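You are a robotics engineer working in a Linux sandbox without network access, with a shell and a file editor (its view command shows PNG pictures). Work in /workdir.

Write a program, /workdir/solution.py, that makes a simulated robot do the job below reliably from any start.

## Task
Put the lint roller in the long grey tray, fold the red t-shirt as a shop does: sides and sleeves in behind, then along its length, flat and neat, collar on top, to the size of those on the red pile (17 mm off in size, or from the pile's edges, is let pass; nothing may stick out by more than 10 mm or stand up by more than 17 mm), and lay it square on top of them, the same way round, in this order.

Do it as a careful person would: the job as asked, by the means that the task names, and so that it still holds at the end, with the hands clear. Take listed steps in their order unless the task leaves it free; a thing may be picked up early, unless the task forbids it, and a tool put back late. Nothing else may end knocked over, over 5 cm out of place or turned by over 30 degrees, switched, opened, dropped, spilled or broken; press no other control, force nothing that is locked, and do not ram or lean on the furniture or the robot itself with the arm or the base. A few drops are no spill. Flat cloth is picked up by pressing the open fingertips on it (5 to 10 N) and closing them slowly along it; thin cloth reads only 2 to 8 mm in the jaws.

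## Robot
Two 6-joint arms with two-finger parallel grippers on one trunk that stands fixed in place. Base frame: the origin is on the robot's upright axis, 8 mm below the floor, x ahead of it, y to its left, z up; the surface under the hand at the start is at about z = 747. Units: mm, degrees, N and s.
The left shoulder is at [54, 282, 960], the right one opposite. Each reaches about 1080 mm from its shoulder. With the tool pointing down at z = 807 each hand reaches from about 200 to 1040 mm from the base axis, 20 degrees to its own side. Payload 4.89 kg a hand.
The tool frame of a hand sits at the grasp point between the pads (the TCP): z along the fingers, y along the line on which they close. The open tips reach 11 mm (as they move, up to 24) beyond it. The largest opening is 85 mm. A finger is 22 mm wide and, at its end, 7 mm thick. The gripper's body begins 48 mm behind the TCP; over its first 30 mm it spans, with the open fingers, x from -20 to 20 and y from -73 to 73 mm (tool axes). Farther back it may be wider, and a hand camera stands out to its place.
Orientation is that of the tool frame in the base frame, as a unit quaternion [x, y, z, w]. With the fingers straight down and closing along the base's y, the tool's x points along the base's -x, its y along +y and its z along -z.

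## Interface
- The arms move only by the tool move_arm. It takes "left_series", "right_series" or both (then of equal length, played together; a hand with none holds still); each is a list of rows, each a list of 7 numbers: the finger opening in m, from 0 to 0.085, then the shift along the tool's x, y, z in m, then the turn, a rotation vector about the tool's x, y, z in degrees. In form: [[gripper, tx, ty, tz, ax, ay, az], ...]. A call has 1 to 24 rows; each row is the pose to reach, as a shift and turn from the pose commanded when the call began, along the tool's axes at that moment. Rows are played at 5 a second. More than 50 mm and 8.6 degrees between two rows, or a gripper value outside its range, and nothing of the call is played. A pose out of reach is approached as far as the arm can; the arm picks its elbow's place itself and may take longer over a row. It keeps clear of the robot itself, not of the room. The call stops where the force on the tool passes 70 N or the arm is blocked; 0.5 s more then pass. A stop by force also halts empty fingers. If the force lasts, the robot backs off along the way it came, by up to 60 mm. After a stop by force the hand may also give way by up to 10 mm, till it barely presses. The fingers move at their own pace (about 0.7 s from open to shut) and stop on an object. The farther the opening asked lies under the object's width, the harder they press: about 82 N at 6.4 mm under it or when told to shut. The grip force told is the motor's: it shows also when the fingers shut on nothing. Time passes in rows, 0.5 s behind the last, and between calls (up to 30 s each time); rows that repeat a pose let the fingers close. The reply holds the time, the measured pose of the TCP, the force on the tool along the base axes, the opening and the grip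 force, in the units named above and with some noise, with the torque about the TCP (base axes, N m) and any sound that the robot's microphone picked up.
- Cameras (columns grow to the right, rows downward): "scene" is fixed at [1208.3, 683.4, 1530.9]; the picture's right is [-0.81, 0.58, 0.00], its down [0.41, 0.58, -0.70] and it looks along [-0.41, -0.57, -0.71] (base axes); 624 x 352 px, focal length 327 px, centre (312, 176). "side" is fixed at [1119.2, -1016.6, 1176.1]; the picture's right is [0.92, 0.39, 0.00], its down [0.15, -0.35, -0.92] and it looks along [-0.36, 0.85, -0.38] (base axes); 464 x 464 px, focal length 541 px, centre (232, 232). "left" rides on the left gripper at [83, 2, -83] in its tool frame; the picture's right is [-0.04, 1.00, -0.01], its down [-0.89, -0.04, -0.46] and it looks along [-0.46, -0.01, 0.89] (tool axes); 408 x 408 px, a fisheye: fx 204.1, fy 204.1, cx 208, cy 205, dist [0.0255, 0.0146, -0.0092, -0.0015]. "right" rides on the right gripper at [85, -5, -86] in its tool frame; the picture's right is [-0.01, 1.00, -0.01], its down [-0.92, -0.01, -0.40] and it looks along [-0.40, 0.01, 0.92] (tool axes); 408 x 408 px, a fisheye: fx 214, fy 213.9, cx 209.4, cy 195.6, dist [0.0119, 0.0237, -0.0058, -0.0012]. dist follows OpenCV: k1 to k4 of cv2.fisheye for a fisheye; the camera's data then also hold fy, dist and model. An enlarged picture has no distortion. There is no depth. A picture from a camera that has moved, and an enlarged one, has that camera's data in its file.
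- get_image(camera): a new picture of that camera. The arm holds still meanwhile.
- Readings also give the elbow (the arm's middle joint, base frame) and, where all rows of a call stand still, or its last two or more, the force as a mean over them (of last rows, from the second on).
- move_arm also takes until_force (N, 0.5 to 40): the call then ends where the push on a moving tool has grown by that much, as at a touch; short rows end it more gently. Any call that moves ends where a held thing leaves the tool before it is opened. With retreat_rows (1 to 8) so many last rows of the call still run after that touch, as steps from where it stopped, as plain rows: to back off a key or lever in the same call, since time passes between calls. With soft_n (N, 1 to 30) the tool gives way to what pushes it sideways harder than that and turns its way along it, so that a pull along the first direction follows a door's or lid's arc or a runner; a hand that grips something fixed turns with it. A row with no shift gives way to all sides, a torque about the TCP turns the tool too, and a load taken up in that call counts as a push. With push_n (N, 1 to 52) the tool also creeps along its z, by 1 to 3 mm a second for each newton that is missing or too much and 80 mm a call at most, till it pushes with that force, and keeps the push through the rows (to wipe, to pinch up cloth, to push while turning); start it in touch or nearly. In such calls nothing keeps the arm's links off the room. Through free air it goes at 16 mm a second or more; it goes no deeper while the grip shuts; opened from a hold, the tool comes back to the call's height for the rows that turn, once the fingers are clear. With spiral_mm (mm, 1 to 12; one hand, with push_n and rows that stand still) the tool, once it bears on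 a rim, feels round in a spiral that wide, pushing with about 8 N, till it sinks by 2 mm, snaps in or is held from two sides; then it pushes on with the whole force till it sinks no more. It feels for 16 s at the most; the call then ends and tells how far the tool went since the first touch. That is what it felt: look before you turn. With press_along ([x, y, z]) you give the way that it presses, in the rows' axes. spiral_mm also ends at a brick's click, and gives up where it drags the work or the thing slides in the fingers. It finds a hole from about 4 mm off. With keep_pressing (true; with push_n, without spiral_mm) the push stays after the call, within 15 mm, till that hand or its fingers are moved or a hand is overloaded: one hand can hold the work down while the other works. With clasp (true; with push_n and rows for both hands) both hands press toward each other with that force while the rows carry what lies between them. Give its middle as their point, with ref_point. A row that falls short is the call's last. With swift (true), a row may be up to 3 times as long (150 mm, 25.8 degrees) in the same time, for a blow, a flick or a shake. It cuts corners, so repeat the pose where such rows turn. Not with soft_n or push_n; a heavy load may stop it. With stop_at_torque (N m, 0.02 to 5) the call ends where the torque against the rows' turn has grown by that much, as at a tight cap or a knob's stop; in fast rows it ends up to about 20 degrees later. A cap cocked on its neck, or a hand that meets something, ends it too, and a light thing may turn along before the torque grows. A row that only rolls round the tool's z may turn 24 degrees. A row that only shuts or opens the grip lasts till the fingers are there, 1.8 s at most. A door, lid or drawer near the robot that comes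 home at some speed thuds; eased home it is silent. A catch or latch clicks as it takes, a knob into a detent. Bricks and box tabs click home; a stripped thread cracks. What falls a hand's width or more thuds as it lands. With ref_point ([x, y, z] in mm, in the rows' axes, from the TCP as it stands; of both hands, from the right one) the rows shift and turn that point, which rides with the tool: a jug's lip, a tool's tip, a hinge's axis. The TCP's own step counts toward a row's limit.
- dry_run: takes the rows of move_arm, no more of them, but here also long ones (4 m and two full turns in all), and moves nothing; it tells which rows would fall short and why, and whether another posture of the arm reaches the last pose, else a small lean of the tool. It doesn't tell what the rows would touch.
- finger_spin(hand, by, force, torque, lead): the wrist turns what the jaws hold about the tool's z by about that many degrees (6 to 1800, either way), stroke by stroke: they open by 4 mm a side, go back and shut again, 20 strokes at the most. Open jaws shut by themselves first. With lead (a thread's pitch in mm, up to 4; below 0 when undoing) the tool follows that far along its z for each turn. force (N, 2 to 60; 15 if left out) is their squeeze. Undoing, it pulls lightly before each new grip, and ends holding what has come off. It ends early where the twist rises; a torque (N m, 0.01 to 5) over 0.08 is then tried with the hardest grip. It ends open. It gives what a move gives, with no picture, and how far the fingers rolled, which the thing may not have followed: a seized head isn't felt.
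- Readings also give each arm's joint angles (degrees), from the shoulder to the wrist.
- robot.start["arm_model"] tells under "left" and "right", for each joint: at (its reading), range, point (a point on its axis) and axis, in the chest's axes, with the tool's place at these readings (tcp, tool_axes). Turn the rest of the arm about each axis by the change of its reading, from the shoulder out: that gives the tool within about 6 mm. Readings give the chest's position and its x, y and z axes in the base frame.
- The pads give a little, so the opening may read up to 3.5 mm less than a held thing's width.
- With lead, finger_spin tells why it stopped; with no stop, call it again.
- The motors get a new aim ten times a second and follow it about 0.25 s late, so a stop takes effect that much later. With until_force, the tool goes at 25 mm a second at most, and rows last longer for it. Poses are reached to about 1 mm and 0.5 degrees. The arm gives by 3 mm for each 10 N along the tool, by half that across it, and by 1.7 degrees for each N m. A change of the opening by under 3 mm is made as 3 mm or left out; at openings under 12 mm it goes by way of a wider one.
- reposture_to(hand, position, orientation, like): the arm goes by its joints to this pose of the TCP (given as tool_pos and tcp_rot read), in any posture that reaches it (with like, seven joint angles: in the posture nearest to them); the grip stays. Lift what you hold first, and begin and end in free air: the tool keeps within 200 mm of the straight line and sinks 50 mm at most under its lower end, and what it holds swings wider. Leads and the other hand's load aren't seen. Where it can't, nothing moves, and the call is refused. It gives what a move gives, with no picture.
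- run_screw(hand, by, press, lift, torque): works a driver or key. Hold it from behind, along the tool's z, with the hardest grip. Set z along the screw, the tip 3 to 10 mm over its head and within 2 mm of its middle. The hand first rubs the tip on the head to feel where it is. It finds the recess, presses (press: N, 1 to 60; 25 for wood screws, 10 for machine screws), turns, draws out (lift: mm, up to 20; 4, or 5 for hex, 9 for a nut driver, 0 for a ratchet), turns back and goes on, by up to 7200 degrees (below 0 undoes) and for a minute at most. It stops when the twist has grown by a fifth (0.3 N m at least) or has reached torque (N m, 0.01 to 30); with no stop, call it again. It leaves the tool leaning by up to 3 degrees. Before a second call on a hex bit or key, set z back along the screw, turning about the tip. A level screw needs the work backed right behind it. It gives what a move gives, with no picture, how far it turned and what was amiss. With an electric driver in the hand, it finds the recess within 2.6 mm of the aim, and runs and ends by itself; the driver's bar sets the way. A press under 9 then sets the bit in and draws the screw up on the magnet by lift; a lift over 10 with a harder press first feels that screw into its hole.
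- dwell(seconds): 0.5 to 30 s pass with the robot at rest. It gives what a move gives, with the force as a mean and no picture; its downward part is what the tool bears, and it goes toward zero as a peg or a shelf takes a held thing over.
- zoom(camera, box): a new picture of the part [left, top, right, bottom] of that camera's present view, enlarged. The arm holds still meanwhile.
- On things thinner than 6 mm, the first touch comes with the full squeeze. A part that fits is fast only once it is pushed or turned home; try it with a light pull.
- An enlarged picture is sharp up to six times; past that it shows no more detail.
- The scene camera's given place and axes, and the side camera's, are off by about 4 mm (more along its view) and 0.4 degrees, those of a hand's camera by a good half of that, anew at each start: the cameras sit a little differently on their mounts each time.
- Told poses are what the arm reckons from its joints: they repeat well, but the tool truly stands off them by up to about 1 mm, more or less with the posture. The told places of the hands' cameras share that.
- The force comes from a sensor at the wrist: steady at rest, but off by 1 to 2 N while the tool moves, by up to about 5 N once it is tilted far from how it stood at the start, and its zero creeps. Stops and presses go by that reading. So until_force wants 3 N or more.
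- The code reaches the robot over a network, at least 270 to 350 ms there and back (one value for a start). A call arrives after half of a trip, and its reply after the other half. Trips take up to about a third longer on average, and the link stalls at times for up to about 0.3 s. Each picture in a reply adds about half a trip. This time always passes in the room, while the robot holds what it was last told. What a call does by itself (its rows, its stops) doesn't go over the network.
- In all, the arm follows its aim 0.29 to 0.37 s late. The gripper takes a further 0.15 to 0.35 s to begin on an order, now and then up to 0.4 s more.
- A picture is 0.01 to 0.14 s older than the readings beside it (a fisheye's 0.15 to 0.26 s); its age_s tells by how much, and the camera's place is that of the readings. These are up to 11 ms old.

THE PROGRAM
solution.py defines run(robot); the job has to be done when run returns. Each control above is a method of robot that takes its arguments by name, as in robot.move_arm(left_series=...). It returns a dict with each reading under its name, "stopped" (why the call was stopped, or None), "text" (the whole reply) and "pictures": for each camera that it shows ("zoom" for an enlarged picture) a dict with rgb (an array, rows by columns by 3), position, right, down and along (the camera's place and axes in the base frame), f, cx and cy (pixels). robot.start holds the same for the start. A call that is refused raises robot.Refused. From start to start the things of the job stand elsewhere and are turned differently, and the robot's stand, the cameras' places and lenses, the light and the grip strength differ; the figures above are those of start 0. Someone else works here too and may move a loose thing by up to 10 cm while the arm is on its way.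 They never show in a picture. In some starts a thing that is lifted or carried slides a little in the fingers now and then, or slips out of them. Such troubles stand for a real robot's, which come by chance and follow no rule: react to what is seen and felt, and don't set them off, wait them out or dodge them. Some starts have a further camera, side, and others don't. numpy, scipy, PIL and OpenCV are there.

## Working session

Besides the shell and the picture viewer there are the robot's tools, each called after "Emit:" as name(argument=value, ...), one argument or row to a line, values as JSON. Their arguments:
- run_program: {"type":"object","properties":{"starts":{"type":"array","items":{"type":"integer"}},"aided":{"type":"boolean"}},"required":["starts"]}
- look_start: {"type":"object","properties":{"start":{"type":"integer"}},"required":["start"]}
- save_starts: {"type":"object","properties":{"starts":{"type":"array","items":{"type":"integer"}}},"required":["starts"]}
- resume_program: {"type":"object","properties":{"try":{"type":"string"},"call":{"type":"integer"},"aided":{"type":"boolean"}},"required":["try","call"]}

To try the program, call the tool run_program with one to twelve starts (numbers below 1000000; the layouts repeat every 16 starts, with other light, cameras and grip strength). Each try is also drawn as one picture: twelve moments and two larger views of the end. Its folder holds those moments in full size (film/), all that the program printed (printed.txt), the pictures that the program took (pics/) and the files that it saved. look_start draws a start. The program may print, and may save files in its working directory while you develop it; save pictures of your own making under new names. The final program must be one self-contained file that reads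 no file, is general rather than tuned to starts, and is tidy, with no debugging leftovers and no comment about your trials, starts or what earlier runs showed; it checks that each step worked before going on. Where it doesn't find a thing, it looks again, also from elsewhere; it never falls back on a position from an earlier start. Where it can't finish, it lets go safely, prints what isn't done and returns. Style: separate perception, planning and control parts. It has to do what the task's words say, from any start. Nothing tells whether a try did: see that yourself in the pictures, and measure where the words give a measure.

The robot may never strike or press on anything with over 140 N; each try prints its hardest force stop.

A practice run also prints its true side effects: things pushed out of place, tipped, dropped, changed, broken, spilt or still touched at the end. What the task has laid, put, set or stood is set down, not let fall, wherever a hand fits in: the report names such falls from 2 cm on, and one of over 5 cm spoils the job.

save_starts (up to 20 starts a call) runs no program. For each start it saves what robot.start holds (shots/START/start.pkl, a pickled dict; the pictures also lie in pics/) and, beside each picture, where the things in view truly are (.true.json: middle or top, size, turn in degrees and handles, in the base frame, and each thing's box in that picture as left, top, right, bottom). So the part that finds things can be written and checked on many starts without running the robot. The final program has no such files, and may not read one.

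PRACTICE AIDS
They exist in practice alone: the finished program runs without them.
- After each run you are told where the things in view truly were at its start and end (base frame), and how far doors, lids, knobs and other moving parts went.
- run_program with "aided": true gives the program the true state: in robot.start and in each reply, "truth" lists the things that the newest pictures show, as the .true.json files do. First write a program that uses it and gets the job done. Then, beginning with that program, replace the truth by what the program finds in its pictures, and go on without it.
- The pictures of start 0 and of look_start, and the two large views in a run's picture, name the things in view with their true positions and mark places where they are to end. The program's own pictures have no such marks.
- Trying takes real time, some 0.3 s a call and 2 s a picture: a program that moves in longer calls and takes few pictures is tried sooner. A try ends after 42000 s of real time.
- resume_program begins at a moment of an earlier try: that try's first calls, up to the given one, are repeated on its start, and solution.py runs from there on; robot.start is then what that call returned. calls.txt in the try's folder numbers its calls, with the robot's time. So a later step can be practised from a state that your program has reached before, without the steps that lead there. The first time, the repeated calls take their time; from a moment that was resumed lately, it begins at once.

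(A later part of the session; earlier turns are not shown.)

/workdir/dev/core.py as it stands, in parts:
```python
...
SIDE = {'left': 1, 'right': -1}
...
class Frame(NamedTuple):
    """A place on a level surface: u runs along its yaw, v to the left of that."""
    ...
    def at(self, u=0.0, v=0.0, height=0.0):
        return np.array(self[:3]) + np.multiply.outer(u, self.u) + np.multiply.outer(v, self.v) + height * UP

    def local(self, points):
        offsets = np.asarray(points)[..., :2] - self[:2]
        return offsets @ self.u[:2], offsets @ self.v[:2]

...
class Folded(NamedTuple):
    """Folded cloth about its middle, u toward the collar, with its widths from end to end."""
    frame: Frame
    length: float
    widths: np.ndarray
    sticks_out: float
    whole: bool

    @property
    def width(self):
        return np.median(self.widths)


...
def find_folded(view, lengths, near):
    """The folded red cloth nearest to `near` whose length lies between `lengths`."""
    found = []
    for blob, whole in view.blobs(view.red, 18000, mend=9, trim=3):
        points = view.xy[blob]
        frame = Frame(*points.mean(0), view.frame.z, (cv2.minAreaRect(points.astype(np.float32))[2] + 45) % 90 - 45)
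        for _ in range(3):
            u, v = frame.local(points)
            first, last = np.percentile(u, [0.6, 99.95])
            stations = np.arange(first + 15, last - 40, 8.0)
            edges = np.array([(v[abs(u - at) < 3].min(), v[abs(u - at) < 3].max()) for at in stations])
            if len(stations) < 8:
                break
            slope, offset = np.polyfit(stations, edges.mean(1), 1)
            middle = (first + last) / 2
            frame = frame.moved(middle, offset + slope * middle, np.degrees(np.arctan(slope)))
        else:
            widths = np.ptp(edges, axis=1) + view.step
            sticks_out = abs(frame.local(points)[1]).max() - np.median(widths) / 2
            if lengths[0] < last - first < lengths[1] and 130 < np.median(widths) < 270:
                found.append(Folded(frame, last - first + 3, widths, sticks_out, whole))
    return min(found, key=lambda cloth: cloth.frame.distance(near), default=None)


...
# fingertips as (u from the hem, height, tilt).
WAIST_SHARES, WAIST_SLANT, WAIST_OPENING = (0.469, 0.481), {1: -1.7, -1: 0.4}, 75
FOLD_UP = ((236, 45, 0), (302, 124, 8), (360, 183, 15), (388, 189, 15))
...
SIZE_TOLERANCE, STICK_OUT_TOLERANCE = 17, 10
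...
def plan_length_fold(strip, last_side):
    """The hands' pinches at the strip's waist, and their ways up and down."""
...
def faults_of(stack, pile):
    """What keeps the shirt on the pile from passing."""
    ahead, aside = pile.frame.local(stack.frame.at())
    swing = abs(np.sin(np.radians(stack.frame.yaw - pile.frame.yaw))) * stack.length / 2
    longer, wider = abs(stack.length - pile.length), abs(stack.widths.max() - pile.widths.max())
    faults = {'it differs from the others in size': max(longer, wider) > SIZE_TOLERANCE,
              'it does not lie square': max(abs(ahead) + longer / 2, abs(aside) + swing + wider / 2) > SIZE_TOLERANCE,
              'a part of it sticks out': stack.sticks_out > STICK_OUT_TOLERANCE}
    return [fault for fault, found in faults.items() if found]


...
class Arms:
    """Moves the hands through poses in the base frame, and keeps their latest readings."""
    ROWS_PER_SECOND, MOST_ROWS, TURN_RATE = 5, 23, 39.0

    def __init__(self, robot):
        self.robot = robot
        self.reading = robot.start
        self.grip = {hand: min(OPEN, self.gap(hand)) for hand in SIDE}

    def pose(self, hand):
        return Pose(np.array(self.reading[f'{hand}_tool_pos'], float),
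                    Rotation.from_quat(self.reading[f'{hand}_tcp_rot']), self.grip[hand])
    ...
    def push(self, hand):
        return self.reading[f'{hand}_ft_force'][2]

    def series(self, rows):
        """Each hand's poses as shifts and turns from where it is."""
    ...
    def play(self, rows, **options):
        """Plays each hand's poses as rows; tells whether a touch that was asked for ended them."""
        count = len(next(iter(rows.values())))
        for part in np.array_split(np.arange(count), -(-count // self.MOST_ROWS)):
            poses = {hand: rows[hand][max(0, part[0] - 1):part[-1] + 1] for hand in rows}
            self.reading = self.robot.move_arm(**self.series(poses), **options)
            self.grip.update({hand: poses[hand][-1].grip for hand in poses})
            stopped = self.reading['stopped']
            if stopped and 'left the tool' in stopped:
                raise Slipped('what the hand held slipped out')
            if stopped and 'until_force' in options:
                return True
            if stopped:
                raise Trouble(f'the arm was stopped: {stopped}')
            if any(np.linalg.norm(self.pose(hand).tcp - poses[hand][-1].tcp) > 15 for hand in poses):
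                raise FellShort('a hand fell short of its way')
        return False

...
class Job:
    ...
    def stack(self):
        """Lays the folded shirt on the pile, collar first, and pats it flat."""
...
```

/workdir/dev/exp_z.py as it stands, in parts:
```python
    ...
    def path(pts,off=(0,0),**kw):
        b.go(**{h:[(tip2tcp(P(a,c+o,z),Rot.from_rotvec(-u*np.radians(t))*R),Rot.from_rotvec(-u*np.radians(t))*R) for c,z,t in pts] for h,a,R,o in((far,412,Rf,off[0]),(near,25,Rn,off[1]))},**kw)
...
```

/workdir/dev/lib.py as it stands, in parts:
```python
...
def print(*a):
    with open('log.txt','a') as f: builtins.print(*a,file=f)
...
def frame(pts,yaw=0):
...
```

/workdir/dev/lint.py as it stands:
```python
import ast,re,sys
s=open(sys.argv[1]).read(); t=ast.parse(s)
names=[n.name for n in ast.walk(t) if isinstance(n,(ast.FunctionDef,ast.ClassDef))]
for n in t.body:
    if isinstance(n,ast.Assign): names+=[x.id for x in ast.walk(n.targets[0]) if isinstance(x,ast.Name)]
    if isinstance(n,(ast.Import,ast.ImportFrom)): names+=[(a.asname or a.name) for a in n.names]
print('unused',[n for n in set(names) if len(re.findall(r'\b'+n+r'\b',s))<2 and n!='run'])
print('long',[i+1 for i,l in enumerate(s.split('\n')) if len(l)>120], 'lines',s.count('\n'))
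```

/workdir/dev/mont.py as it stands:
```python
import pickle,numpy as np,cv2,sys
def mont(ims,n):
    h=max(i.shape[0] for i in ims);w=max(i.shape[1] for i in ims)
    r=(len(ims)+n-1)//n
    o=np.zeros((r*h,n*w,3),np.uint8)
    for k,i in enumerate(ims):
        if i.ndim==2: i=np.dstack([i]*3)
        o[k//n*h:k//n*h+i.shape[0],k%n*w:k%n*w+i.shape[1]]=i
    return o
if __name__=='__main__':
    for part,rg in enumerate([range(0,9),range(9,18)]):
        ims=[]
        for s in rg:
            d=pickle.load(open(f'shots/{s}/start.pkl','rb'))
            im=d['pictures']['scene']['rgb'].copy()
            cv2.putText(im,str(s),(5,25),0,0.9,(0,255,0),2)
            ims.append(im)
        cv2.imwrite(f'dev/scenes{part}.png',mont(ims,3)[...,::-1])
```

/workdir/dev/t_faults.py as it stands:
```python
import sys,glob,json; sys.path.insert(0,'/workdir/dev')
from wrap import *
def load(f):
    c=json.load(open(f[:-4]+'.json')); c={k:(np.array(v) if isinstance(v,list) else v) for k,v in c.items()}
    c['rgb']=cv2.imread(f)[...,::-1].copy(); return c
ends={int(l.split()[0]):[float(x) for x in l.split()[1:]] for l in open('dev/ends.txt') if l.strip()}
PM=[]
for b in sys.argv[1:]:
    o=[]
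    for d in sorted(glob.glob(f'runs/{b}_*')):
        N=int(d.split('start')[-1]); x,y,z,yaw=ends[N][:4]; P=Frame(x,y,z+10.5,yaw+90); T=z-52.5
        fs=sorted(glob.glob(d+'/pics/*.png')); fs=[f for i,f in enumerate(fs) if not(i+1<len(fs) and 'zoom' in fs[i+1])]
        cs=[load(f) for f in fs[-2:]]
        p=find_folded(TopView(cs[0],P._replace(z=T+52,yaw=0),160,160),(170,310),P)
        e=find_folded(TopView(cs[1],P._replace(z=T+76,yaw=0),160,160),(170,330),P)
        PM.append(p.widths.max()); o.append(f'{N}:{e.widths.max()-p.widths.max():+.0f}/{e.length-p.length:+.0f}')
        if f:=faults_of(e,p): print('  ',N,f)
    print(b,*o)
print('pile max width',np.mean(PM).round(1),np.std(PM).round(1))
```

Emit:
run_program(
  starts=[396,403,408,412,413,419,422,428,431,440,443,449],
  aided=true,
)

```text
start 396: the program ran to its end; ended at 230 s after 99 calls; force stops 0; side effects: none; picture: runs/034_start396/film.png
truly, at the start (base frame, mm): lint roller middle [671.0, 373.0, 765.0], turned 26.0 degrees; roller tray top [898.0, -414.0, 747.0], turned -110.0 degrees; red t-shirt middle [763.0, 28.0, 746.0], its own corners (two of the hem, then the upper outer ends) [[518.0, 169.0, 745.0], [552.0, -163.0, 745.0], [910.0, -200.0, 745.0], [860.0, 280.0, 745.0]], the middle of its top edge [952.0, 61.0, 745.0], 100% lying open; folded red t-shirt middle [648.0, -343.0, 795.0], turned -95.0 degrees; folded red t-shirt middle [646.0, -347.0, 774.0], turned -94.0 degrees; folded red t-shirt middle [652.0, -355.0, 753.0], turned -96.0 degrees; long grey tray middle [898.0, -414.0, 755.0], turned -110.0 degrees; child shirts carton middle [1070.0, 418.0, 847.0], turned -87.0 degrees
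truly, at the end (base frame, mm): lint roller middle [905.0, -406.0, 768.0], turned -21.0 degrees; roller tray top [899.0, -415.0, 747.0], turned -110.0 degrees; red t-shirt middle [646.0, -344.0, 819.0], its own corners (two of the hem, then the upper outer ends) [[738.0, -353.0, 813.0], [733.0, -356.0, 820.0], [685.0, -288.0, 820.0], [702.0, -367.0, 822.0]], the middle of its top edge [746.0, -378.0, 827.0], 26% lying open; folded red t-shirt middle [646.0, -342.0, 795.0], turned -94.0 degrees; folded red t-shirt middle [645.0, -346.0, 774.0], turned -93.0 degrees; folded red t-shirt middle [651.0, -354.0, 753.0], turned -96.0 degrees

start 403: the program ran to its end; ended at 215 s after 89 calls; force stops 0; side effects: none; picture: runs/034_start403/film.png
truly, at the start (base frame, mm): lint roller middle [599.0, 416.0, 753.0], turned -118.0 degrees; roller tray top [866.0, -334.0, 735.0], turned -97.0 degrees; red t-shirt middle [766.0, 94.0, 734.0], its own corners (two of the hem, then the upper outer ends) [[512.0, 225.0, 733.0], [682.0, 47.0, 737.0], [907.0, -146.0, 733.0], [844.0, 354.0, 733.0]], the middle of its top edge [963.0, 115.0, 733.0], 98% lying open; folded red t-shirt middle [660.0, -309.0, 783.0], turned -82.0 degrees; folded red t-shirt middle [661.0, -304.0, 762.0], turned -80.0 degrees; folded red t-shirt middle [668.0, -311.0, 741.0], turned -83.0 degrees
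truly, at the end (base frame, mm): lint roller middle [858.0, -331.0, 757.0], turned 175.0 degrees; roller tray top [866.0, -334.0, 735.0], turned -97.0 degrees; red t-shirt middle [649.0, -314.0, 805.0], its own corners (two of the hem, then the upper outer ends) [[752.0, -295.0, 797.0], [762.0, -319.0, 805.0], [690.0, -274.0, 805.0], [678.0, -383.0, 806.0]], the middle of its top edge [751.0, -288.0, 810.0], 26% lying open; folded red t-shirt middle [655.0, -310.0, 783.0], turned -81.0 degrees; folded red t-shirt middle [655.0, -306.0, 762.0], turned -80.0 degrees; folded red t-shirt middle [663.0, -312.0, 741.0], turned -83.0 degrees

start 408: the program ran to its end; ended at 223 s after 94 calls; force stops 0; side effects: none; picture: runs/034_start408/film.png
truly, at the start (base frame, mm): lint roller middle [711.0, 377.0, 765.0], turned -70.0 degrees; roller tray top [940.0, -331.0, 748.0], turned -83.0 degrees; red t-shirt middle [769.0, 39.0, 747.0], its own corners (two of the hem, then the upper outer ends) [[516.0, 172.0, 746.0], [567.0, -158.0, 747.0], [923.0, -187.0, 746.0], [865.0, 287.0, 745.0]], the middle of its top edge [958.0, 65.0, 762.0], 100% lying open; folded red t-shirt middle [685.0, -410.0, 796.0], turned -93.0 degrees; folded red t-shirt middle [684.0, -416.0, 775.0], turned -92.0 degrees; folded red t-shirt middle [690.0, -424.0, 754.0], turned -95.0 degrees
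truly, at the end (base frame, mm): lint roller middle [937.0, -336.0, 769.0], turned -173.0 degrees; roller tray top [939.0, -331.0, 748.0], turned -84.0 degrees; red t-shirt middle [676.0, -409.0, 818.0], its own corners (two of the hem, then the upper outer ends) [[771.0, -418.0, 817.0], [770.0, -430.0, 813.0], [709.0, -338.0, 815.0], [716.0, -457.0, 815.0]], the middle of its top edge [789.0, -417.0, 810.0], 27% lying open; folded red t-shirt middle [685.0, -410.0, 796.0], turned -93.0 degrees; folded red t-shirt middle [684.0, -416.0, 775.0], turned -92.0 degrees; folded red t-shirt middle [690.0, -424.0, 754.0], turned -95.0 degrees

start 412: the program ran to its end; ended at 230 s after 96 calls; force stops 0; side effects: none; picture: runs/034_start412/film.png
truly, at the start (base frame, mm): lint roller middle [671.0, 373.0, 765.0], turned 26.0 degrees; roller tray top [898.0, -414.0, 747.0], turned -110.0 degrees; red t-shirt middle [763.0, 28.0, 746.0], its own corners (two of the hem, then the upper outer ends) [[518.0, 169.0, 745.0], [552.0, -163.0, 745.0], [910.0, -200.0, 745.0], [860.0, 280.0, 745.0]], the middle of its top edge [952.0, 61.0, 745.0], 100% lying open; folded red t-shirt middle [648.0, -343.0, 795.0], turned -95.0 degrees; folded red t-shirt middle [646.0, -347.0, 774.0], turned -94.0 degrees; folded red t-shirt middle [652.0, -355.0, 753.0], turned -96.0 degrees; long grey tray middle [898.0, -414.0, 755.0], turned -110.0 degrees
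truly, at the end (base frame, mm): lint roller middle [898.0, -413.0, 768.0], turned -20.0 degrees; roller tray top [898.0, -414.0, 747.0], turned -110.0 degrees; red t-shirt middle [644.0, -342.0, 818.0], its own corners (two of the hem, then the upper outer ends) [[741.0, -341.0, 817.0], [728.0, -356.0, 822.0], [687.0, -277.0, 821.0], [696.0, -380.0, 817.0]], the middle of its top edge [749.0, -367.0, 808.0], 26% lying open; folded red t-shirt middle [647.0, -343.0, 795.0], turned -95.0 degrees; folded red t-shirt middle [646.0, -347.0, 774.0], turned -94.0 degrees; folded red t-shirt middle [651.0, -355.0, 753.0], turned -96.0 degrees

start 413: the program ran to its end; ended at 225 s after 91 calls; force stops 0; side effects: none; picture: runs/034_start413/film.png
truly, at the start (base frame, mm): lint roller middle [689.0, 454.0, 768.0], turned -66.0 degrees; roller tray top [880.0, -363.0, 751.0], turned -114.0 degrees; red t-shirt middle [765.0, 54.0, 749.0], its own corners (two of the hem, then the upper outer ends) [[520.0, 200.0, 749.0], [549.0, -132.0, 749.0], [902.0, -187.0, 750.0], [858.0, 315.0, 750.0]], the middle of its top edge [967.0, 72.0, 748.0], 100% lying open; folded red t-shirt middle [627.0, -375.0, 799.0], turned -91.0 degrees; folded red t-shirt middle [626.0, -376.0, 778.0], turned -90.0 degrees; folded red t-shirt middle [632.0, -384.0, 757.0], turned -92.0 degrees; child shirts carton middle [1072.0, 449.0, 847.0], turned -87.0 degrees
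truly, at the end (base frame, mm): lint roller middle [878.0, -368.0, 772.0], turned 156.0 degrees; roller tray top [880.0, -363.0, 751.0], turned -114.0 degrees; red t-shirt middle [618.0, -375.0, 822.0], its own corners (two of the hem, then the upper outer ends) [[721.0, -360.0, 818.0], [722.0, -380.0, 824.0], [674.0, -346.0, 824.0], [640.0, -446.0, 820.0]], the middle of its top edge [727.0, -367.0, 826.0], 27% lying open; folded red t-shirt middle [627.0, -375.0, 799.0], turned -91.0 degrees; folded red t-shirt middle [626.0, -376.0, 778.0], turned -90.0 degrees; folded red t-shirt middle [632.0, -384.0, 757.0], turned -92.0 degrees

start 419: the program ran to its end; ended at 204 s after 84 calls; force stops 0; side effects: none; picture: runs/034_start419/film.png
truly, at the start (base frame, mm): lint roller middle [599.0, 416.0, 753.0], turned -118.0 degrees; roller tray top [866.0, -334.0, 735.0], turned -97.0 degrees; red t-shirt middle [766.0, 94.0, 734.0], its own corners (two of the hem, then the upper outer ends) [[512.0, 225.0, 733.0], [682.0, 47.0, 737.0], [907.0, -146.0, 733.0], [844.0, 354.0, 733.0]], the middle of its top edge [963.0, 115.0, 733.0], 98% lying open; folded red t-shirt middle [660.0, -309.0, 783.0], turned -82.0 degrees; folded red t-shirt middle [661.0, -304.0, 762.0], turned -80.0 degrees; folded red t-shirt middle [668.0, -311.0, 741.0], turned -83.0 degrees; long grey tray middle [866.0, -334.0, 743.0], turned -97.0 degrees
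truly, at the end (base frame, mm): lint roller middle [859.0, -333.0, 757.0], turned 173.0 degrees; roller tray top [866.0, -334.0, 735.0], turned -97.0 degrees; red t-shirt middle [658.0, -311.0, 806.0], its own corners (two of the hem, then the upper outer ends) [[741.0, -290.0, 801.0], [754.0, -297.0, 808.0], [712.0, -274.0, 808.0], [699.0, -364.0, 803.0]], the middle of its top edge [767.0, -285.0, 811.0], 27% lying open; folded red t-shirt middle [660.0, -309.0, 783.0], turned -81.0 degrees; folded red t-shirt middle [660.0, -304.0, 762.0], turned -80.0 degrees; folded red t-shirt middle [668.0, -311.0, 741.0], turned -83.0 degrees

start 422: the program ran to its end; ended at 223 s after 96 calls; force stops 0; side effects: none; picture: runs/034_start422/film.png
truly, at the start (base frame, mm): lint roller middle [723.0, 353.0, 754.0], turned -93.0 degrees; roller tray top [872.0, -389.0, 737.0], turned -68.0 degrees; red t-shirt middle [752.0, 50.0, 737.0], its own corners (two of the hem, then the upper outer ends) [[513.0, 192.0, 735.0], [539.0, -139.0, 735.0], [853.0, -97.0, 748.0], [852.0, 304.0, 736.0]], the middle of its top edge [956.0, 57.0, 735.0], 96% lying open; folded red t-shirt middle [646.0, -310.0, 785.0], turned -93.0 degrees; folded red t-shirt middle [644.0, -312.0, 764.0], turned -91.0 degrees; folded red t-shirt middle [650.0, -320.0, 743.0], turned -94.0 degrees; long grey tray middle [872.0, -389.0, 745.0], turned -68.0 degrees
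truly, at the end (base frame, mm): lint roller middle [871.0, -392.0, 758.0], turned -158.0 degrees; roller tray top [873.0, -390.0, 737.0], turned -68.0 degrees; red t-shirt middle [636.0, -310.0, 809.0], its own corners (two of the hem, then the upper outer ends) [[736.0, -308.0, 803.0], [725.0, -323.0, 809.0], [690.0, -270.0, 809.0], [672.0, -373.0, 810.0]], the middle of its top edge [750.0, -307.0, 799.0], 27% lying open; folded red t-shirt middle [645.0, -311.0, 785.0], turned -93.0 degrees; folded red t-shirt middle [644.0, -313.0, 764.0], turned -92.0 degrees; folded red t-shirt middle [649.0, -320.0, 743.0], turned -94.0 degrees

start 428: the program ran to its end; ended at 162 s after 72 calls; force stops 0; side effects: child tee is still touched; picture: runs/034_start428/film.png
truly, at the start (base frame, mm): lint roller middle [671.0, 373.0, 765.0], turned 26.0 degrees; roller tray top [898.0, -414.0, 747.0], turned -110.0 degrees; red t-shirt middle [763.0, 28.0, 746.0], its own corners (two of the hem, then the upper outer ends) [[518.0, 169.0, 745.0], [552.0, -163.0, 745.0], [910.0, -200.0, 745.0], [860.0, 280.0, 745.0]], the middle of its top edge [952.0, 61.0, 745.0], 100% lying open; folded red t-shirt middle [648.0, -343.0, 795.0], turned -95.0 degrees; folded red t-shirt middle [646.0, -347.0, 774.0], turned -94.0 degrees; folded red t-shirt middle [652.0, -355.0, 753.0], turned -96.0 degrees; long grey tray middle [898.0, -414.0, 755.0], turned -110.0 degrees
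truly, at the end (base frame, mm): lint roller middle [904.0, -411.0, 768.0], turned -20.0 degrees; roller tray top [898.0, -414.0, 747.0], turned -110.0 degrees; red t-shirt middle [937.0, -4.0, 844.0], its own corners (two of the hem, then the upper outer ends) [[899.0, 26.0, 745.0], [897.0, 10.0, 748.0], [974.0, 52.0, 821.0], [931.0, -28.0, 790.0]], the middle of its top edge [979.0, -18.0, 745.0], 13% lying open; long grey tray middle [898.0, -414.0, 755.0], turned -110.0 degrees; child shirts carton middle [1070.0, 418.0, 847.0], turned -87.0 degrees; folded red t-shirt middle [648.0, -343.0, 795.0], turned -95.0 degrees; folded red t-shirt middle [646.0, -347.0, 774.0], turned -94.0 degrees; folded red t-shirt middle [652.0, -355.0, 753.0], turned -96.0 degrees
EXC

start 431: the program ran to its end; ended at 229 s after 96 calls; force stops 0; side effects: none; picture: runs/034_start431/film.png
truly, at the start (base frame, mm): lint roller middle [733.0, 326.0, 769.0], turned 88.0 degrees; roller tray top [893.0, -474.0, 751.0], turned -95.0 degrees; red t-shirt middle [786.0, -39.0, 750.0], its own corners (two of the hem, then the upper outer ends) [[555.0, 125.0, 749.0], [559.0, -209.0, 749.0], [912.0, -277.0, 749.0], [906.0, 201.0, 749.0]], the middle of its top edge [979.0, -21.0, 749.0], 100% lying open; folded red t-shirt middle [617.0, -436.0, 799.0], turned -100.0 degrees; folded red t-shirt middle [615.0, -439.0, 778.0], turned -99.0 degrees; folded red t-shirt middle [620.0, -448.0, 757.0], turned -102.0 degrees; long grey tray middle [893.0, -474.0, 760.0], turned -95.0 degrees
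truly, at the end (base frame, mm): lint roller middle [898.0, -468.0, 773.0], turned -3.0 degrees; roller tray top [894.0, -474.0, 751.0], turned -95.0 degrees; red t-shirt middle [613.0, -432.0, 821.0], its own corners (two of the hem, then the upper outer ends) [[716.0, -432.0, 818.0], [696.0, -484.0, 822.0], [659.0, -376.0, 824.0], [666.0, -466.0, 816.0]], the middle of its top edge [722.0, -454.0, 816.0], 27% lying open; folded red t-shirt middle [617.0, -436.0, 799.0], turned -100.0 degrees; folded red t-shirt middle [615.0, -439.0, 778.0], turned -99.0 degrees; folded red t-shirt middle [620.0, -448.0, 757.0], turned -102.0 degrees

start 440: the program ran to its end; ended at 228 s after 96 calls; force stops 0; side effects: none; picture: runs/034_start440/film.png
truly, at the start (base frame, mm): lint roller middle [711.0, 377.0, 765.0], turned -70.0 degrees; roller tray top [940.0, -331.0, 748.0], turned -83.0 degrees; red t-shirt middle [769.0, 39.0, 747.0], its own corners (two of the hem, then the upper outer ends) [[516.0, 171.0, 746.0], [567.0, -158.0, 747.0], [923.0, -187.0, 746.0], [865.0, 287.0, 745.0]], the middle of its top edge [958.0, 65.0, 762.0], 100% lying open; folded red t-shirt middle [685.0, -410.0, 796.0], turned -93.0 degrees; folded red t-shirt middle [684.0, -416.0, 775.0], turned -92.0 degrees; folded red t-shirt middle [690.0, -424.0, 754.0], turned -95.0 degrees
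truly, at the end (base frame, mm): lint roller middle [940.0, -334.0, 769.0], turned -174.0 degrees; roller tray top [940.0, -331.0, 748.0], turned -83.0 degrees; red t-shirt middle [680.0, -408.0, 820.0], its own corners (two of the hem, then the upper outer ends) [[788.0, -396.0, 814.0], [790.0, -433.0, 811.0], [710.0, -347.0, 820.0], [723.0, -446.0, 829.0]], the middle of its top edge [782.0, -431.0, 833.0], 26% lying open; folded red t-shirt middle [680.0, -411.0, 796.0], turned -94.0 degrees; folded red t-shirt middle [678.0, -417.0, 775.0], turned -93.0 degrees; folded red t-shirt middle [684.0, -424.0, 754.0], turned -95.0 degrees

start 443: the program ran to its end; ended at 229 s after 97 calls; force stops 0; side effects: none; picture: runs/034_start443/film.png
truly, at the start (base frame, mm): lint roller middle [897.0, 308.0, 763.0], turned -114.0 degrees; roller tray top [939.0, -487.0, 746.0], turned -108.0 degrees; red t-shirt middle [789.0, -54.0, 744.0], its own corners (two of the hem, then the upper outer ends) [[550.0, 102.0, 744.0], [565.0, -231.0, 744.0], [915.0, -301.0, 745.0], [892.0, 203.0, 745.0]], the middle of its top edge [992.0, -45.0, 744.0], 100% lying open; folded red t-shirt middle [660.0, -476.0, 794.0], turned -99.0 degrees; folded red t-shirt middle [658.0, -481.0, 773.0], turned -97.0 degrees; folded red t-shirt middle [663.0, -489.0, 752.0], turned -100.0 degrees
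truly, at the end (base frame, mm): lint roller middle [938.0, -487.0, 767.0], turned 162.0 degrees; roller tray top [939.0, -487.0, 746.0], turned -108.0 degrees; red t-shirt middle [646.0, -475.0, 819.0], its own corners (two of the hem, then the upper outer ends) [[738.0, -477.0, 811.0], [719.0, -512.0, 810.0], [685.0, -434.0, 813.0], [677.0, -546.0, 819.0]], the middle of its top edge [762.0, -487.0, 806.0], 27% lying open; folded red t-shirt middle [660.0, -476.0, 794.0], turned -99.0 degrees; folded red t-shirt middle [658.0, -481.0, 773.0], turned -97.0 degrees; folded red t-shirt middle [663.0, -489.0, 752.0], turned -100.0 degrees

start 449: the program ran to its end; ended at 235 s after 95 calls; force stops 0; side effects: none; picture: runs/034_start449/film.png
truly, at the start (base frame, mm): lint roller middle [579.0, 355.0, 758.0], turned -37.0 degrees; roller tray top [939.0, -402.0, 740.0], turned -91.0 degrees; red t-shirt middle [759.0, 0.0, 739.0], its own corners (two of the hem, then the upper outer ends) [[502.0, 122.0, 738.0], [561.0, -205.0, 739.0], [917.0, -228.0, 739.0], [827.0, 268.0, 739.0]], the middle of its top edge [959.0, 36.0, 738.0], 100% lying open; folded red t-shirt middle [675.0, -421.0, 788.0], turned -80.0 degrees; folded red t-shirt middle [676.0, -416.0, 767.0], turned -79.0 degrees; folded red t-shirt middle [683.0, -423.0, 746.0], turned -82.0 degrees; long grey tray middle [939.0, -402.0, 749.0], turned -91.0 degrees
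truly, at the end (base frame, mm): lint roller middle [940.0, -406.0, 762.0], turned 179.0 degrees; roller tray top [939.0, -402.0, 740.0], turned -91.0 degrees; red t-shirt middle [667.0, -422.0, 813.0], its own corners (two of the hem, then the upper outer ends) [[778.0, -376.0, 810.0], [754.0, -381.0, 814.0], [704.0, -364.0, 812.0], [707.0, -477.0, 812.0]], the middle of its top edge [772.0, -401.0, 816.0], 26% lying open; folded red t-shirt middle [670.0, -421.0, 788.0], turned -80.0 degrees; folded red t-shirt middle [671.0, -417.0, 767.0], turned -79.0 degrees; folded red t-shirt middle [678.0, -423.0, 746.0], turned -81.0 degrees
```

```bash
cd /workdir && cp dev/core_034.py solution.py && python dev/e.py 034 | cut -c1-125; cp dev/a.png dev/folds_034.png; grep -h -i -E "stop|short|force" runs/034_*/moves.txt | grep -v -i "touch\|grown\|until" | cut -c1-200 | head -5
```

```text
396 |430[186,179,170]o4 -1 34 |212[170,174,190]o7 |219[168,175,194]o9 t34 hem[93,-5][88,-8] nk[102,-29] [[-80,84],[-92,-86],[
403 |427[180,178,170]o1 1 34 |220[176,177,177]o1 |224[173,185,190]o4 !s on the pile,but it does not lie square t28 hem[98,0][
408 |437[176,172,163]o3 -1 34 |231[163,167,164]o1 |229[163,174,182]o5 t29 hem[86,-3][86,-16] nk[104,-2] [[-108,79],[-102,-77]
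412 |435[178,172,166]o3 -1 34 |229[169,170,178]o8 |227[166,177,187]o7 t31 hem[93,10][82,-6] nk[104,-15] [[-95,81],[-96,-82],[
413 |426[185,180,169]o3 1 34 |222[174,178,181]o1 |226[168,186,194]o6 !s on the pile,but it does not lie square t33 hem[94,17]
419 |434[179,182,177]o2 1 34 |229[170,177,180]o2 |230[162,180,190]o6 t35 hem[83,6][95,-3] nk[109,7] [[107,84],[-103,82],[-88,
422 |434[179,177,169]o2 1 34 |230[173,180,186]o4 |230[170,185,192]o4 t31 hem[91,8][81,-8] nk[105,9] [[-101,89],[-98,-81],[96,
428 |423[178,178,166]o2 -1 34 !.FellShort: a hand fell short of its way
431 |436[181,176,169]o3 -1 34 |227[168,174,177]o4 |228[164,185,192]o5 t30 hem[97,21][86,-34] nk[107,1] [[-97,81],[-101,-80],[
440 |436[185,181,175]o3 -1 36 |221[180,179,185]o7 |222[177,183,186]o3 t34 hem[107,22][111,-14] nk[103,-13] [[-93,89],[-88,-89
443 |438[178,178,172]o1 1 34 |226[174,173,178]o2 |227[179,186,184]o2 t37 hem[77,11][64,-26] nk[102,5] [[-98,81],[-100,-87],[9
449 |443[179,179,171]o0 1 34 |225[170,174,175]o4 |228[168,181,181]o2 t34 hem[114,26][90,25] nk[104,2] [[92,89],[-93,80],[-85,
16 [32] rt35 l:[663.1, 398.4, 760.3] g68.4 F[0.6, -0.1, 1.6] stopped in row 15 (left hand): the force on the tool changed by as much as was asked; the commanded pose now lies on the row's line, as far
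21 [44] rt46 l:[602.4, 239.2, 769.3] g42.2 F[0.0, 0.0, 1.6] stopped in row 13 (left hand): the force on the tool changed by as much as was asked; the commanded pose now lies on the row's line, as far 
30 [61] rt61 r:[608.7, 241.4, 760.3] g68.4 F[0.1, 0.3, 1.2] stopped in row 16 (right hand): the force on the tool changed by as much as was asked; the commanded pose now lies on the row's line, as far
38 [79] rt81 r:[910.3, -387.0, 773.1] g42.2 F[0.0, -0.3, 1.1] stopped in row 13 (right hand): the force on the tool changed by as much as was asked; the commanded pose now lies on the row's line, as f
51 [98] rt103 r:[647.9, -340.8, 827.2] g40.3 F[0.5, -0.1, 0.1] stopped in row 8 (right hand): the force on the tool changed by as much as was asked; the commanded pose now lies on the row's line, as f
```

View /workdir/dev/folds_034.png

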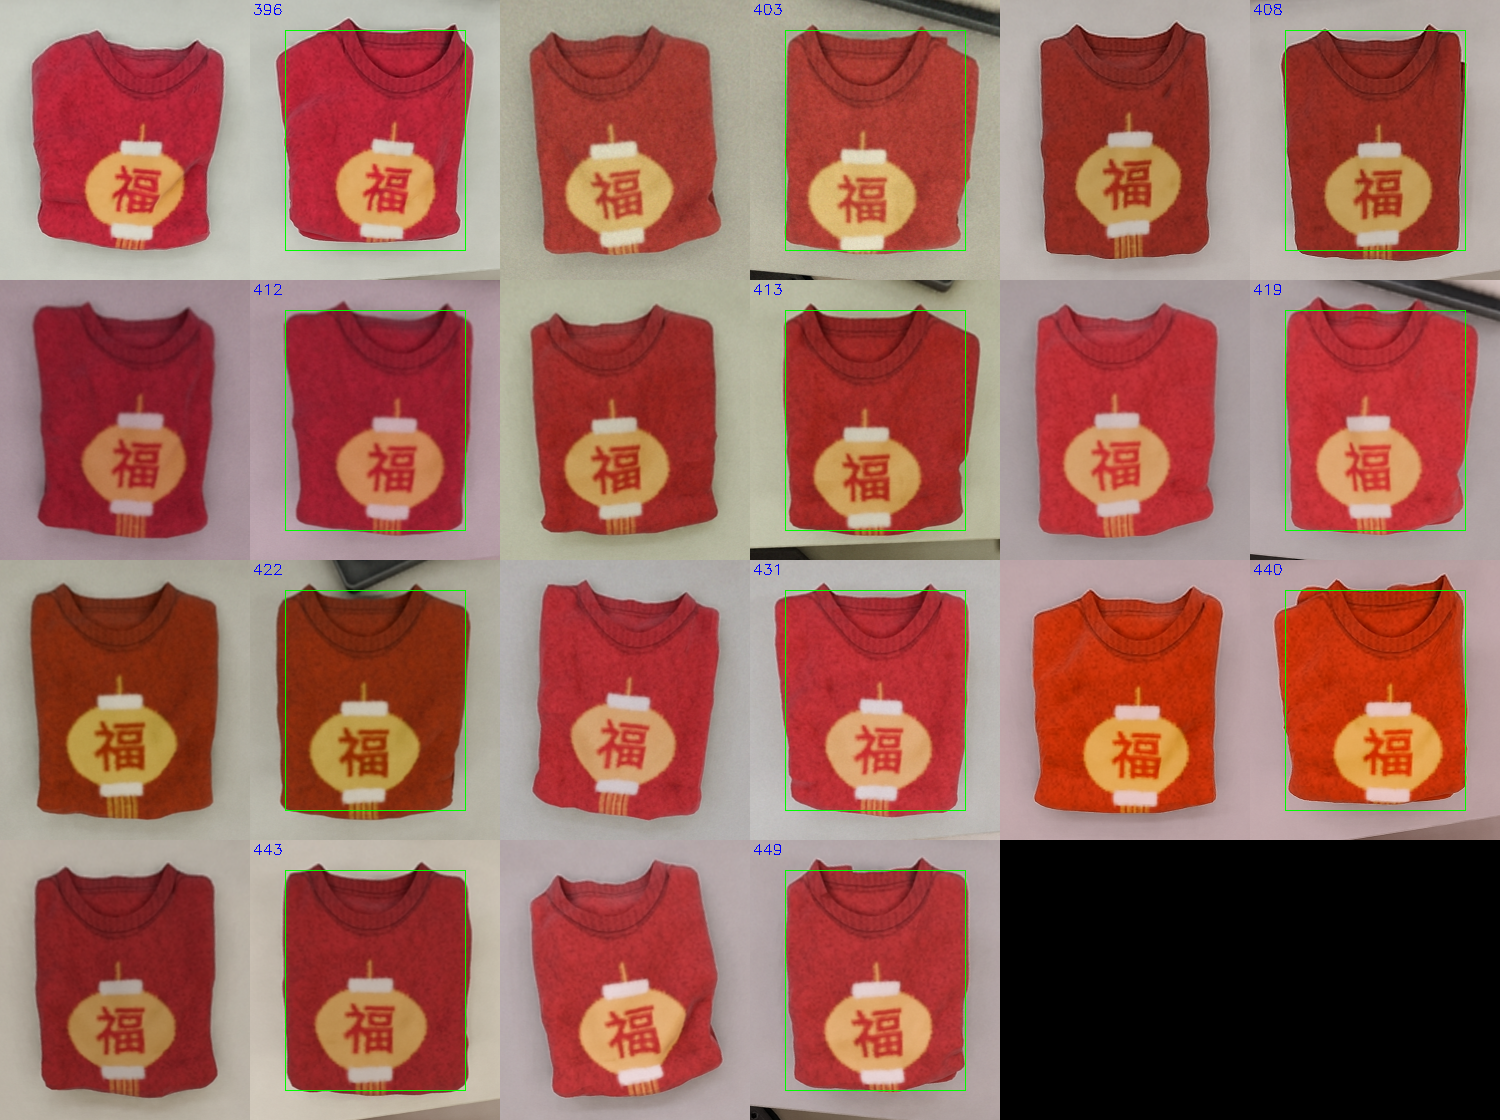

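```bash
cd /workdir; tail -n 3 runs/034_start428/moves.txt | cut -c1-900; grep -E "strip|pile|shirt " runs/034_start428/log.txt | cut -c1-120; for n in 396 412; do grep -E "rt[0-9]+ strip" runs/034_start$n/log.txt | cut -c1-120; done; grep -h -E "rt[0-9]+ strip" runs/034_*/log.txt | cut -d' ' -f5-; grep -l -i "short" runs/0[23]*/moves.txt | tr '\n' ' '
```

```text
70 [152] rt654 l:[752.4, 37.3, 763.2] g75.6 F[-1.7, 0.0, 5.9] r:[750.0, -42.7, 763.0] g75.3 F[-0.3, -0.5, 5.4]  
71 [158] rt871 l:[754.9, 37.8, 772.2] g5.7 F[-0.4, 0.3, 17.8] r:[751.3, -42.3, 771.8] g8.7 F[0.6, -0.8, 20.4]  
72 [161] rt967 l:[931.3, 38.7, 938.3] g5.7 F[-1.9, -2.3, -0.9] r:[928.8, -54.6, 939.6] g8.1 F[-0.3, 4.1, 0.1]  
[10] #5 rt14 shirt [750.2, 14.7, 745.0, 1.2] true [763.0, 28.0, 746.0] None
[95] #48 rt101 pile [647.5, -343.5, 743.4, -3.7] 215 175 true [648.0, -343.0, 795.0] -95.0
[105] #52 rt113 shirt [760.2, 22.4, 743.4, 4.7] true [763.0, 28.0, 746.0] None
[142] #66 rt541 strip [759.1, -2.8, 743.4, -2.1] 423 178
   strip own [[-217, 38, 2], [-218, -15, 2], [117, 76, 12], [119, -48, 1]] neck [207, -4, 2] mid [10, 1, 7] top 24 corn 
    j.stow_roller(); j.fold_sides(); log('VAR',j.last_side,r(flap_hold(j.strip))); j.fold_length()
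[145] #68 rt916 strip [752.8, -3.3, 743.7, -3.5] 430 180
[148] #65 rt945 strip [750.4, -13.8, 743.7, -3.3] 435 172
[752.8, -3.3, 743.7, -3.5] 430 180
[760.5, 17.7, 730.4, 7.0] 427 179
[763.8, -38.9, 744.2, -1.1] 437 172
[750.4, -13.8, 743.7, -3.3] 435 172
[760.6, 28.1, 747.4, 3.5] 426 180
[759.9, 20.4, 732.4, 6.9] 434 180
[745.4, 21.6, 733.6, 3.3] 434 177
[759.1, -2.8, 743.4, -2.1] 423 178
[767.2, -35.5, 747.4, -7.3] 436 176
[768.1, -34.4, 744.3, -1.6] 436 182
[779.4, 38.4, 742.4, 2.7] 438 177
[751.7, 17.0, 736.2, 9.2] 443 179
runs/021_start292/moves.txt runs/023_start332/moves.txt runs/025_start280/moves.txt runs/025_start328/moves.txt 
```

```bash
cd /workdir && python -c "
import cv2
cv2.imwrite('dev/end_428.png',cv2.imread('runs/034_start428/film.png')[600:1000])"
```

```text
(no output)
```

View /workdir/dev/end_428.png

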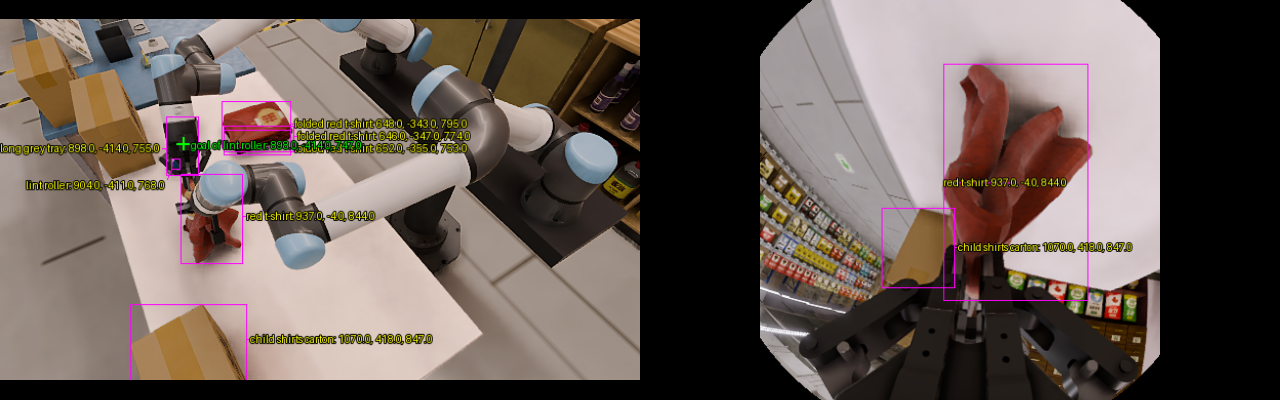

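```bash
cd /workdir && python - <<'E'
import sys,glob,re,ast; sys.path.insert(0,'dev')
import core
from core import *
for b,tw in (('029',(5,13)),('034',(5,19))):
    core.FLAP_TWISTS=tw; o=[]
    for d in sorted(glob.glob(f'runs/{b}_*')):
        t=open(d+'/log.txt').read(); m=re.search(r'#(\d+) rt\d+ strip (\[.*?\]) (\d+) (\d+)',t); side=int(re.search(r'VAR (-?1)',t)[1])
        f=Frame(*ast.literal_eval(m[2])); strip=Folded(f._replace(z=f.z+2),int(m[3]),np.full(9,float(m[4])),0,True)
        up=plan_length_fold(strip,side)[1]
        L=[l for l in open(d+'/moves.txt') if int(l.split()[0])>int(m[1])]
        P=[[(np.array(ast.literal_eval(a)),float(g),ast.literal_eval(F)) for a,g,F in re.findall(r'[lr]:(\[.*?\]) g(\S+) F(\[.*?\])',l)] for l in L]
        i=next(i for i,p in enumerate(P) if p[0][1]<15)
        miss=max(np.linalg.norm(P[i+1][k][0]-up[h][-1].tcp) for k,h in enumerate(SIDE))
        o.append(f'{d[-3:]}:{max(p[2][2] for p in P[i]):.0f}N/{miss:.1f}')
    print(b,*o)
E
grep -h -i "short" runs/023_start332/moves.txt runs/025_start280/moves.txt | cut -c1-420 | head -2; grep -h -E " g[2-5]\.[0-9] F" runs/034_start4{03,08,12}/moves.txt | awk 'NR%9==1' | cut -c1-140 | head -4
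```

```text
029 362:17N/11.2 363:19N/12.1 364:17N/10.8 365:18N/11.7 380:18N/13.1 386:17N/10.8 387:18N/12.4 391:17N/10.7 392:16N/9.7 393:19N/10.6 396:20N/10.7 399:18N/11.6
034 396:18N/12.2 403:17N/11.6 408:19N/11.2 412:18N/11.2 413:17N/11.7 419:20N/12.9 422:18N/10.6 428:20N/15.1 431:17N/10.2 440:17N/11.3 443:17N/9.8 449:19N/12.0
75 [151] rt439 l:[572.4, -118.1, 804.3] g2.5 F[1.1, -0.2, 0.2] r:[945.0, -46.4, 821.4] g3.1 F[-0.4, 2.7, -2.0]  ['right hand out of reach, approached as far as the arm can: row 12 (row 12: the arm would meet the other arm; short by 20.0 mm and 3.0 degrees)']
64 [136] rt330 l:[581.4, -108.7, 777.7] g2.4 F[1.3, -0.2, 2.6] r:[954.3, -36.0, 785.0] g2.7 F[-0.8, -0.7, -0.6]  ['right hand out of reach, approached as far as the arm can: row 14 (row 14: the arm would meet the other arm; short by 14.0 mm and 1.0 degrees)']
49 [103] rt256 l:[915.4, 185.3, 759.3] g3.1 F[-1.6, 0.2, 2.6] r:[550.9, 148.5, 757.0] g3.6 F[-0.1, -0.5, 3.3]  
57 [122] rt362 l:[568.2, -229.1, 1140.0] g4.3 F[0.6, 0.5, -0.5] r:[943.5, -236.0, 1139.9] g4.0 F[-1.2, 0.5, -0.6]  
85 [197] rt1535 l:[737.5, -313.2, 1040.7] g5.2 F[-4.9, -1.4, 3.7] r:[727.9, -402.3, 1041.2] g5.6 F[-1.4, 2.4, 0.8]  
```

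```bash
cd /workdir && python - <<'E'
s=open('dev/core.py').read()
def rep(a,b):
    global s
    assert s.count(a)==1,a
    s=s.replace(a,b)
rep("    ROWS_PER_SECOND, MOST_ROWS, TURN_RATE = 5, 23, 39.0\n",
    "    ROWS_PER_SECOND, MOST_ROWS, TURN_RATE = 5, 23, 39.0\n"
    "    GIVE = 0.6      # mm per N by which a pressing hand stands off the pose that the next rows start from\n")
rep("""            self.reading = self.robot.move_arm(**self.series(poses), **options)
""","""            slack = {hand: 15 + self.GIVE * abs(self.push(hand)) for hand in poses}
            self.reading = self.robot.move_arm(**self.series(poses), **options)
""")
rep("poses[hand][-1].tcp) > 15 for hand in poses)","poses[hand][-1].tcp) > slack[hand] for hand in poses)")
rep('''u toward the collar, with its widths from end to end."""
    frame: Frame
    length: float
    widths: np.ndarray
''','''u toward the collar, with its widths from end to end and all its points."""
    frame: Frame
    length: float
    widths: np.ndarray
    points: np.ndarray
''')
rep("Folded(frame, last - first + 3, widths, sticks_out, whole)","Folded(frame, last - first + 3, widths, points, sticks_out, whole)")
i=s.index("    ahead, aside = pile.frame.local(stack.frame.at())"); j=s.index("              'a part of it sticks out'")
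s=s[:i]+'''    edges = [np.percentile(pile.frame.local(cloth.points), [0.1, 99.9], axis=1) for cloth in (stack, pile)]
    longer, wider = abs(stack.length - pile.length), abs(stack.widths.max() - pile.widths.max())
    faults = {'it differs from the others in size': max(longer, wider) > SIZE_TOLERANCE,
              'it does not lie square': np.ptp(edges, axis=0).max() > SIZE_TOLERANCE,
'''+s[j:]
rep("(0.469, 0.481)","(0.469, 0.478)")
open('dev/core.py','w').write(s)
E
sed -i "s|{e.length-p.length:+.0f}')|{e.length-p.length:+.0f}/{np.ptp([np.percentile(p.frame.local(c.points),[.1,99.9],axis=1) for c in (e,p)],axis=0).max():.0f}')|" dev/t_faults.py
python dev/lint.py dev/core.py; python dev/t_faults.py 031 032 033; cp dev/core.py dev/core_036.py; cp dev/core.py solution.py
```

```text
unused []
long [] lines 1159
   416 ['a part of it sticks out']
   422 ['it differs from the others in size', 'it does not lie square']
   423 ['a part of it sticks out']
   428 ['it differs from the others in size']
031 416:+4/+8/9 417:+2/+12/9 419:+14/+9/14 421:+3/+12/9 422:+23/+14/19 423:+15/+4/9 424:-1/+8/11 425:+1/+2/7 427:+8/+9/8 428:+17/+7/11 430:-0/+2/3 431:+6/+10/6
032 432:+6/+13/8 433:-4/+12/7 434:+4/+11/12 435:-1/+6/4 436:+11/+9/14 437:-3/+12/9 438:-5/+10/9 439:-3/+8/4 442:+1/+14/11 444:+11/+9/11 445:+4/+12/10 446:-0/+14/7
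   440 ['it differs from the others in size']
   443 ['it differs from the others in size']
   451 ['it does not lie square']
033 440:+23/+1/12 441:+8/+8/8 443:+28/+4/15 447:+9/+6/9 448:+6/+13/7 449:+1/+11/10 450:+2/+11/5 451:+5/+13/18 452:+2/+12/6 453:+9/+7/5 454:-8/+3/4 455:+2/+15/15
pile max width 182.1 1.5
```

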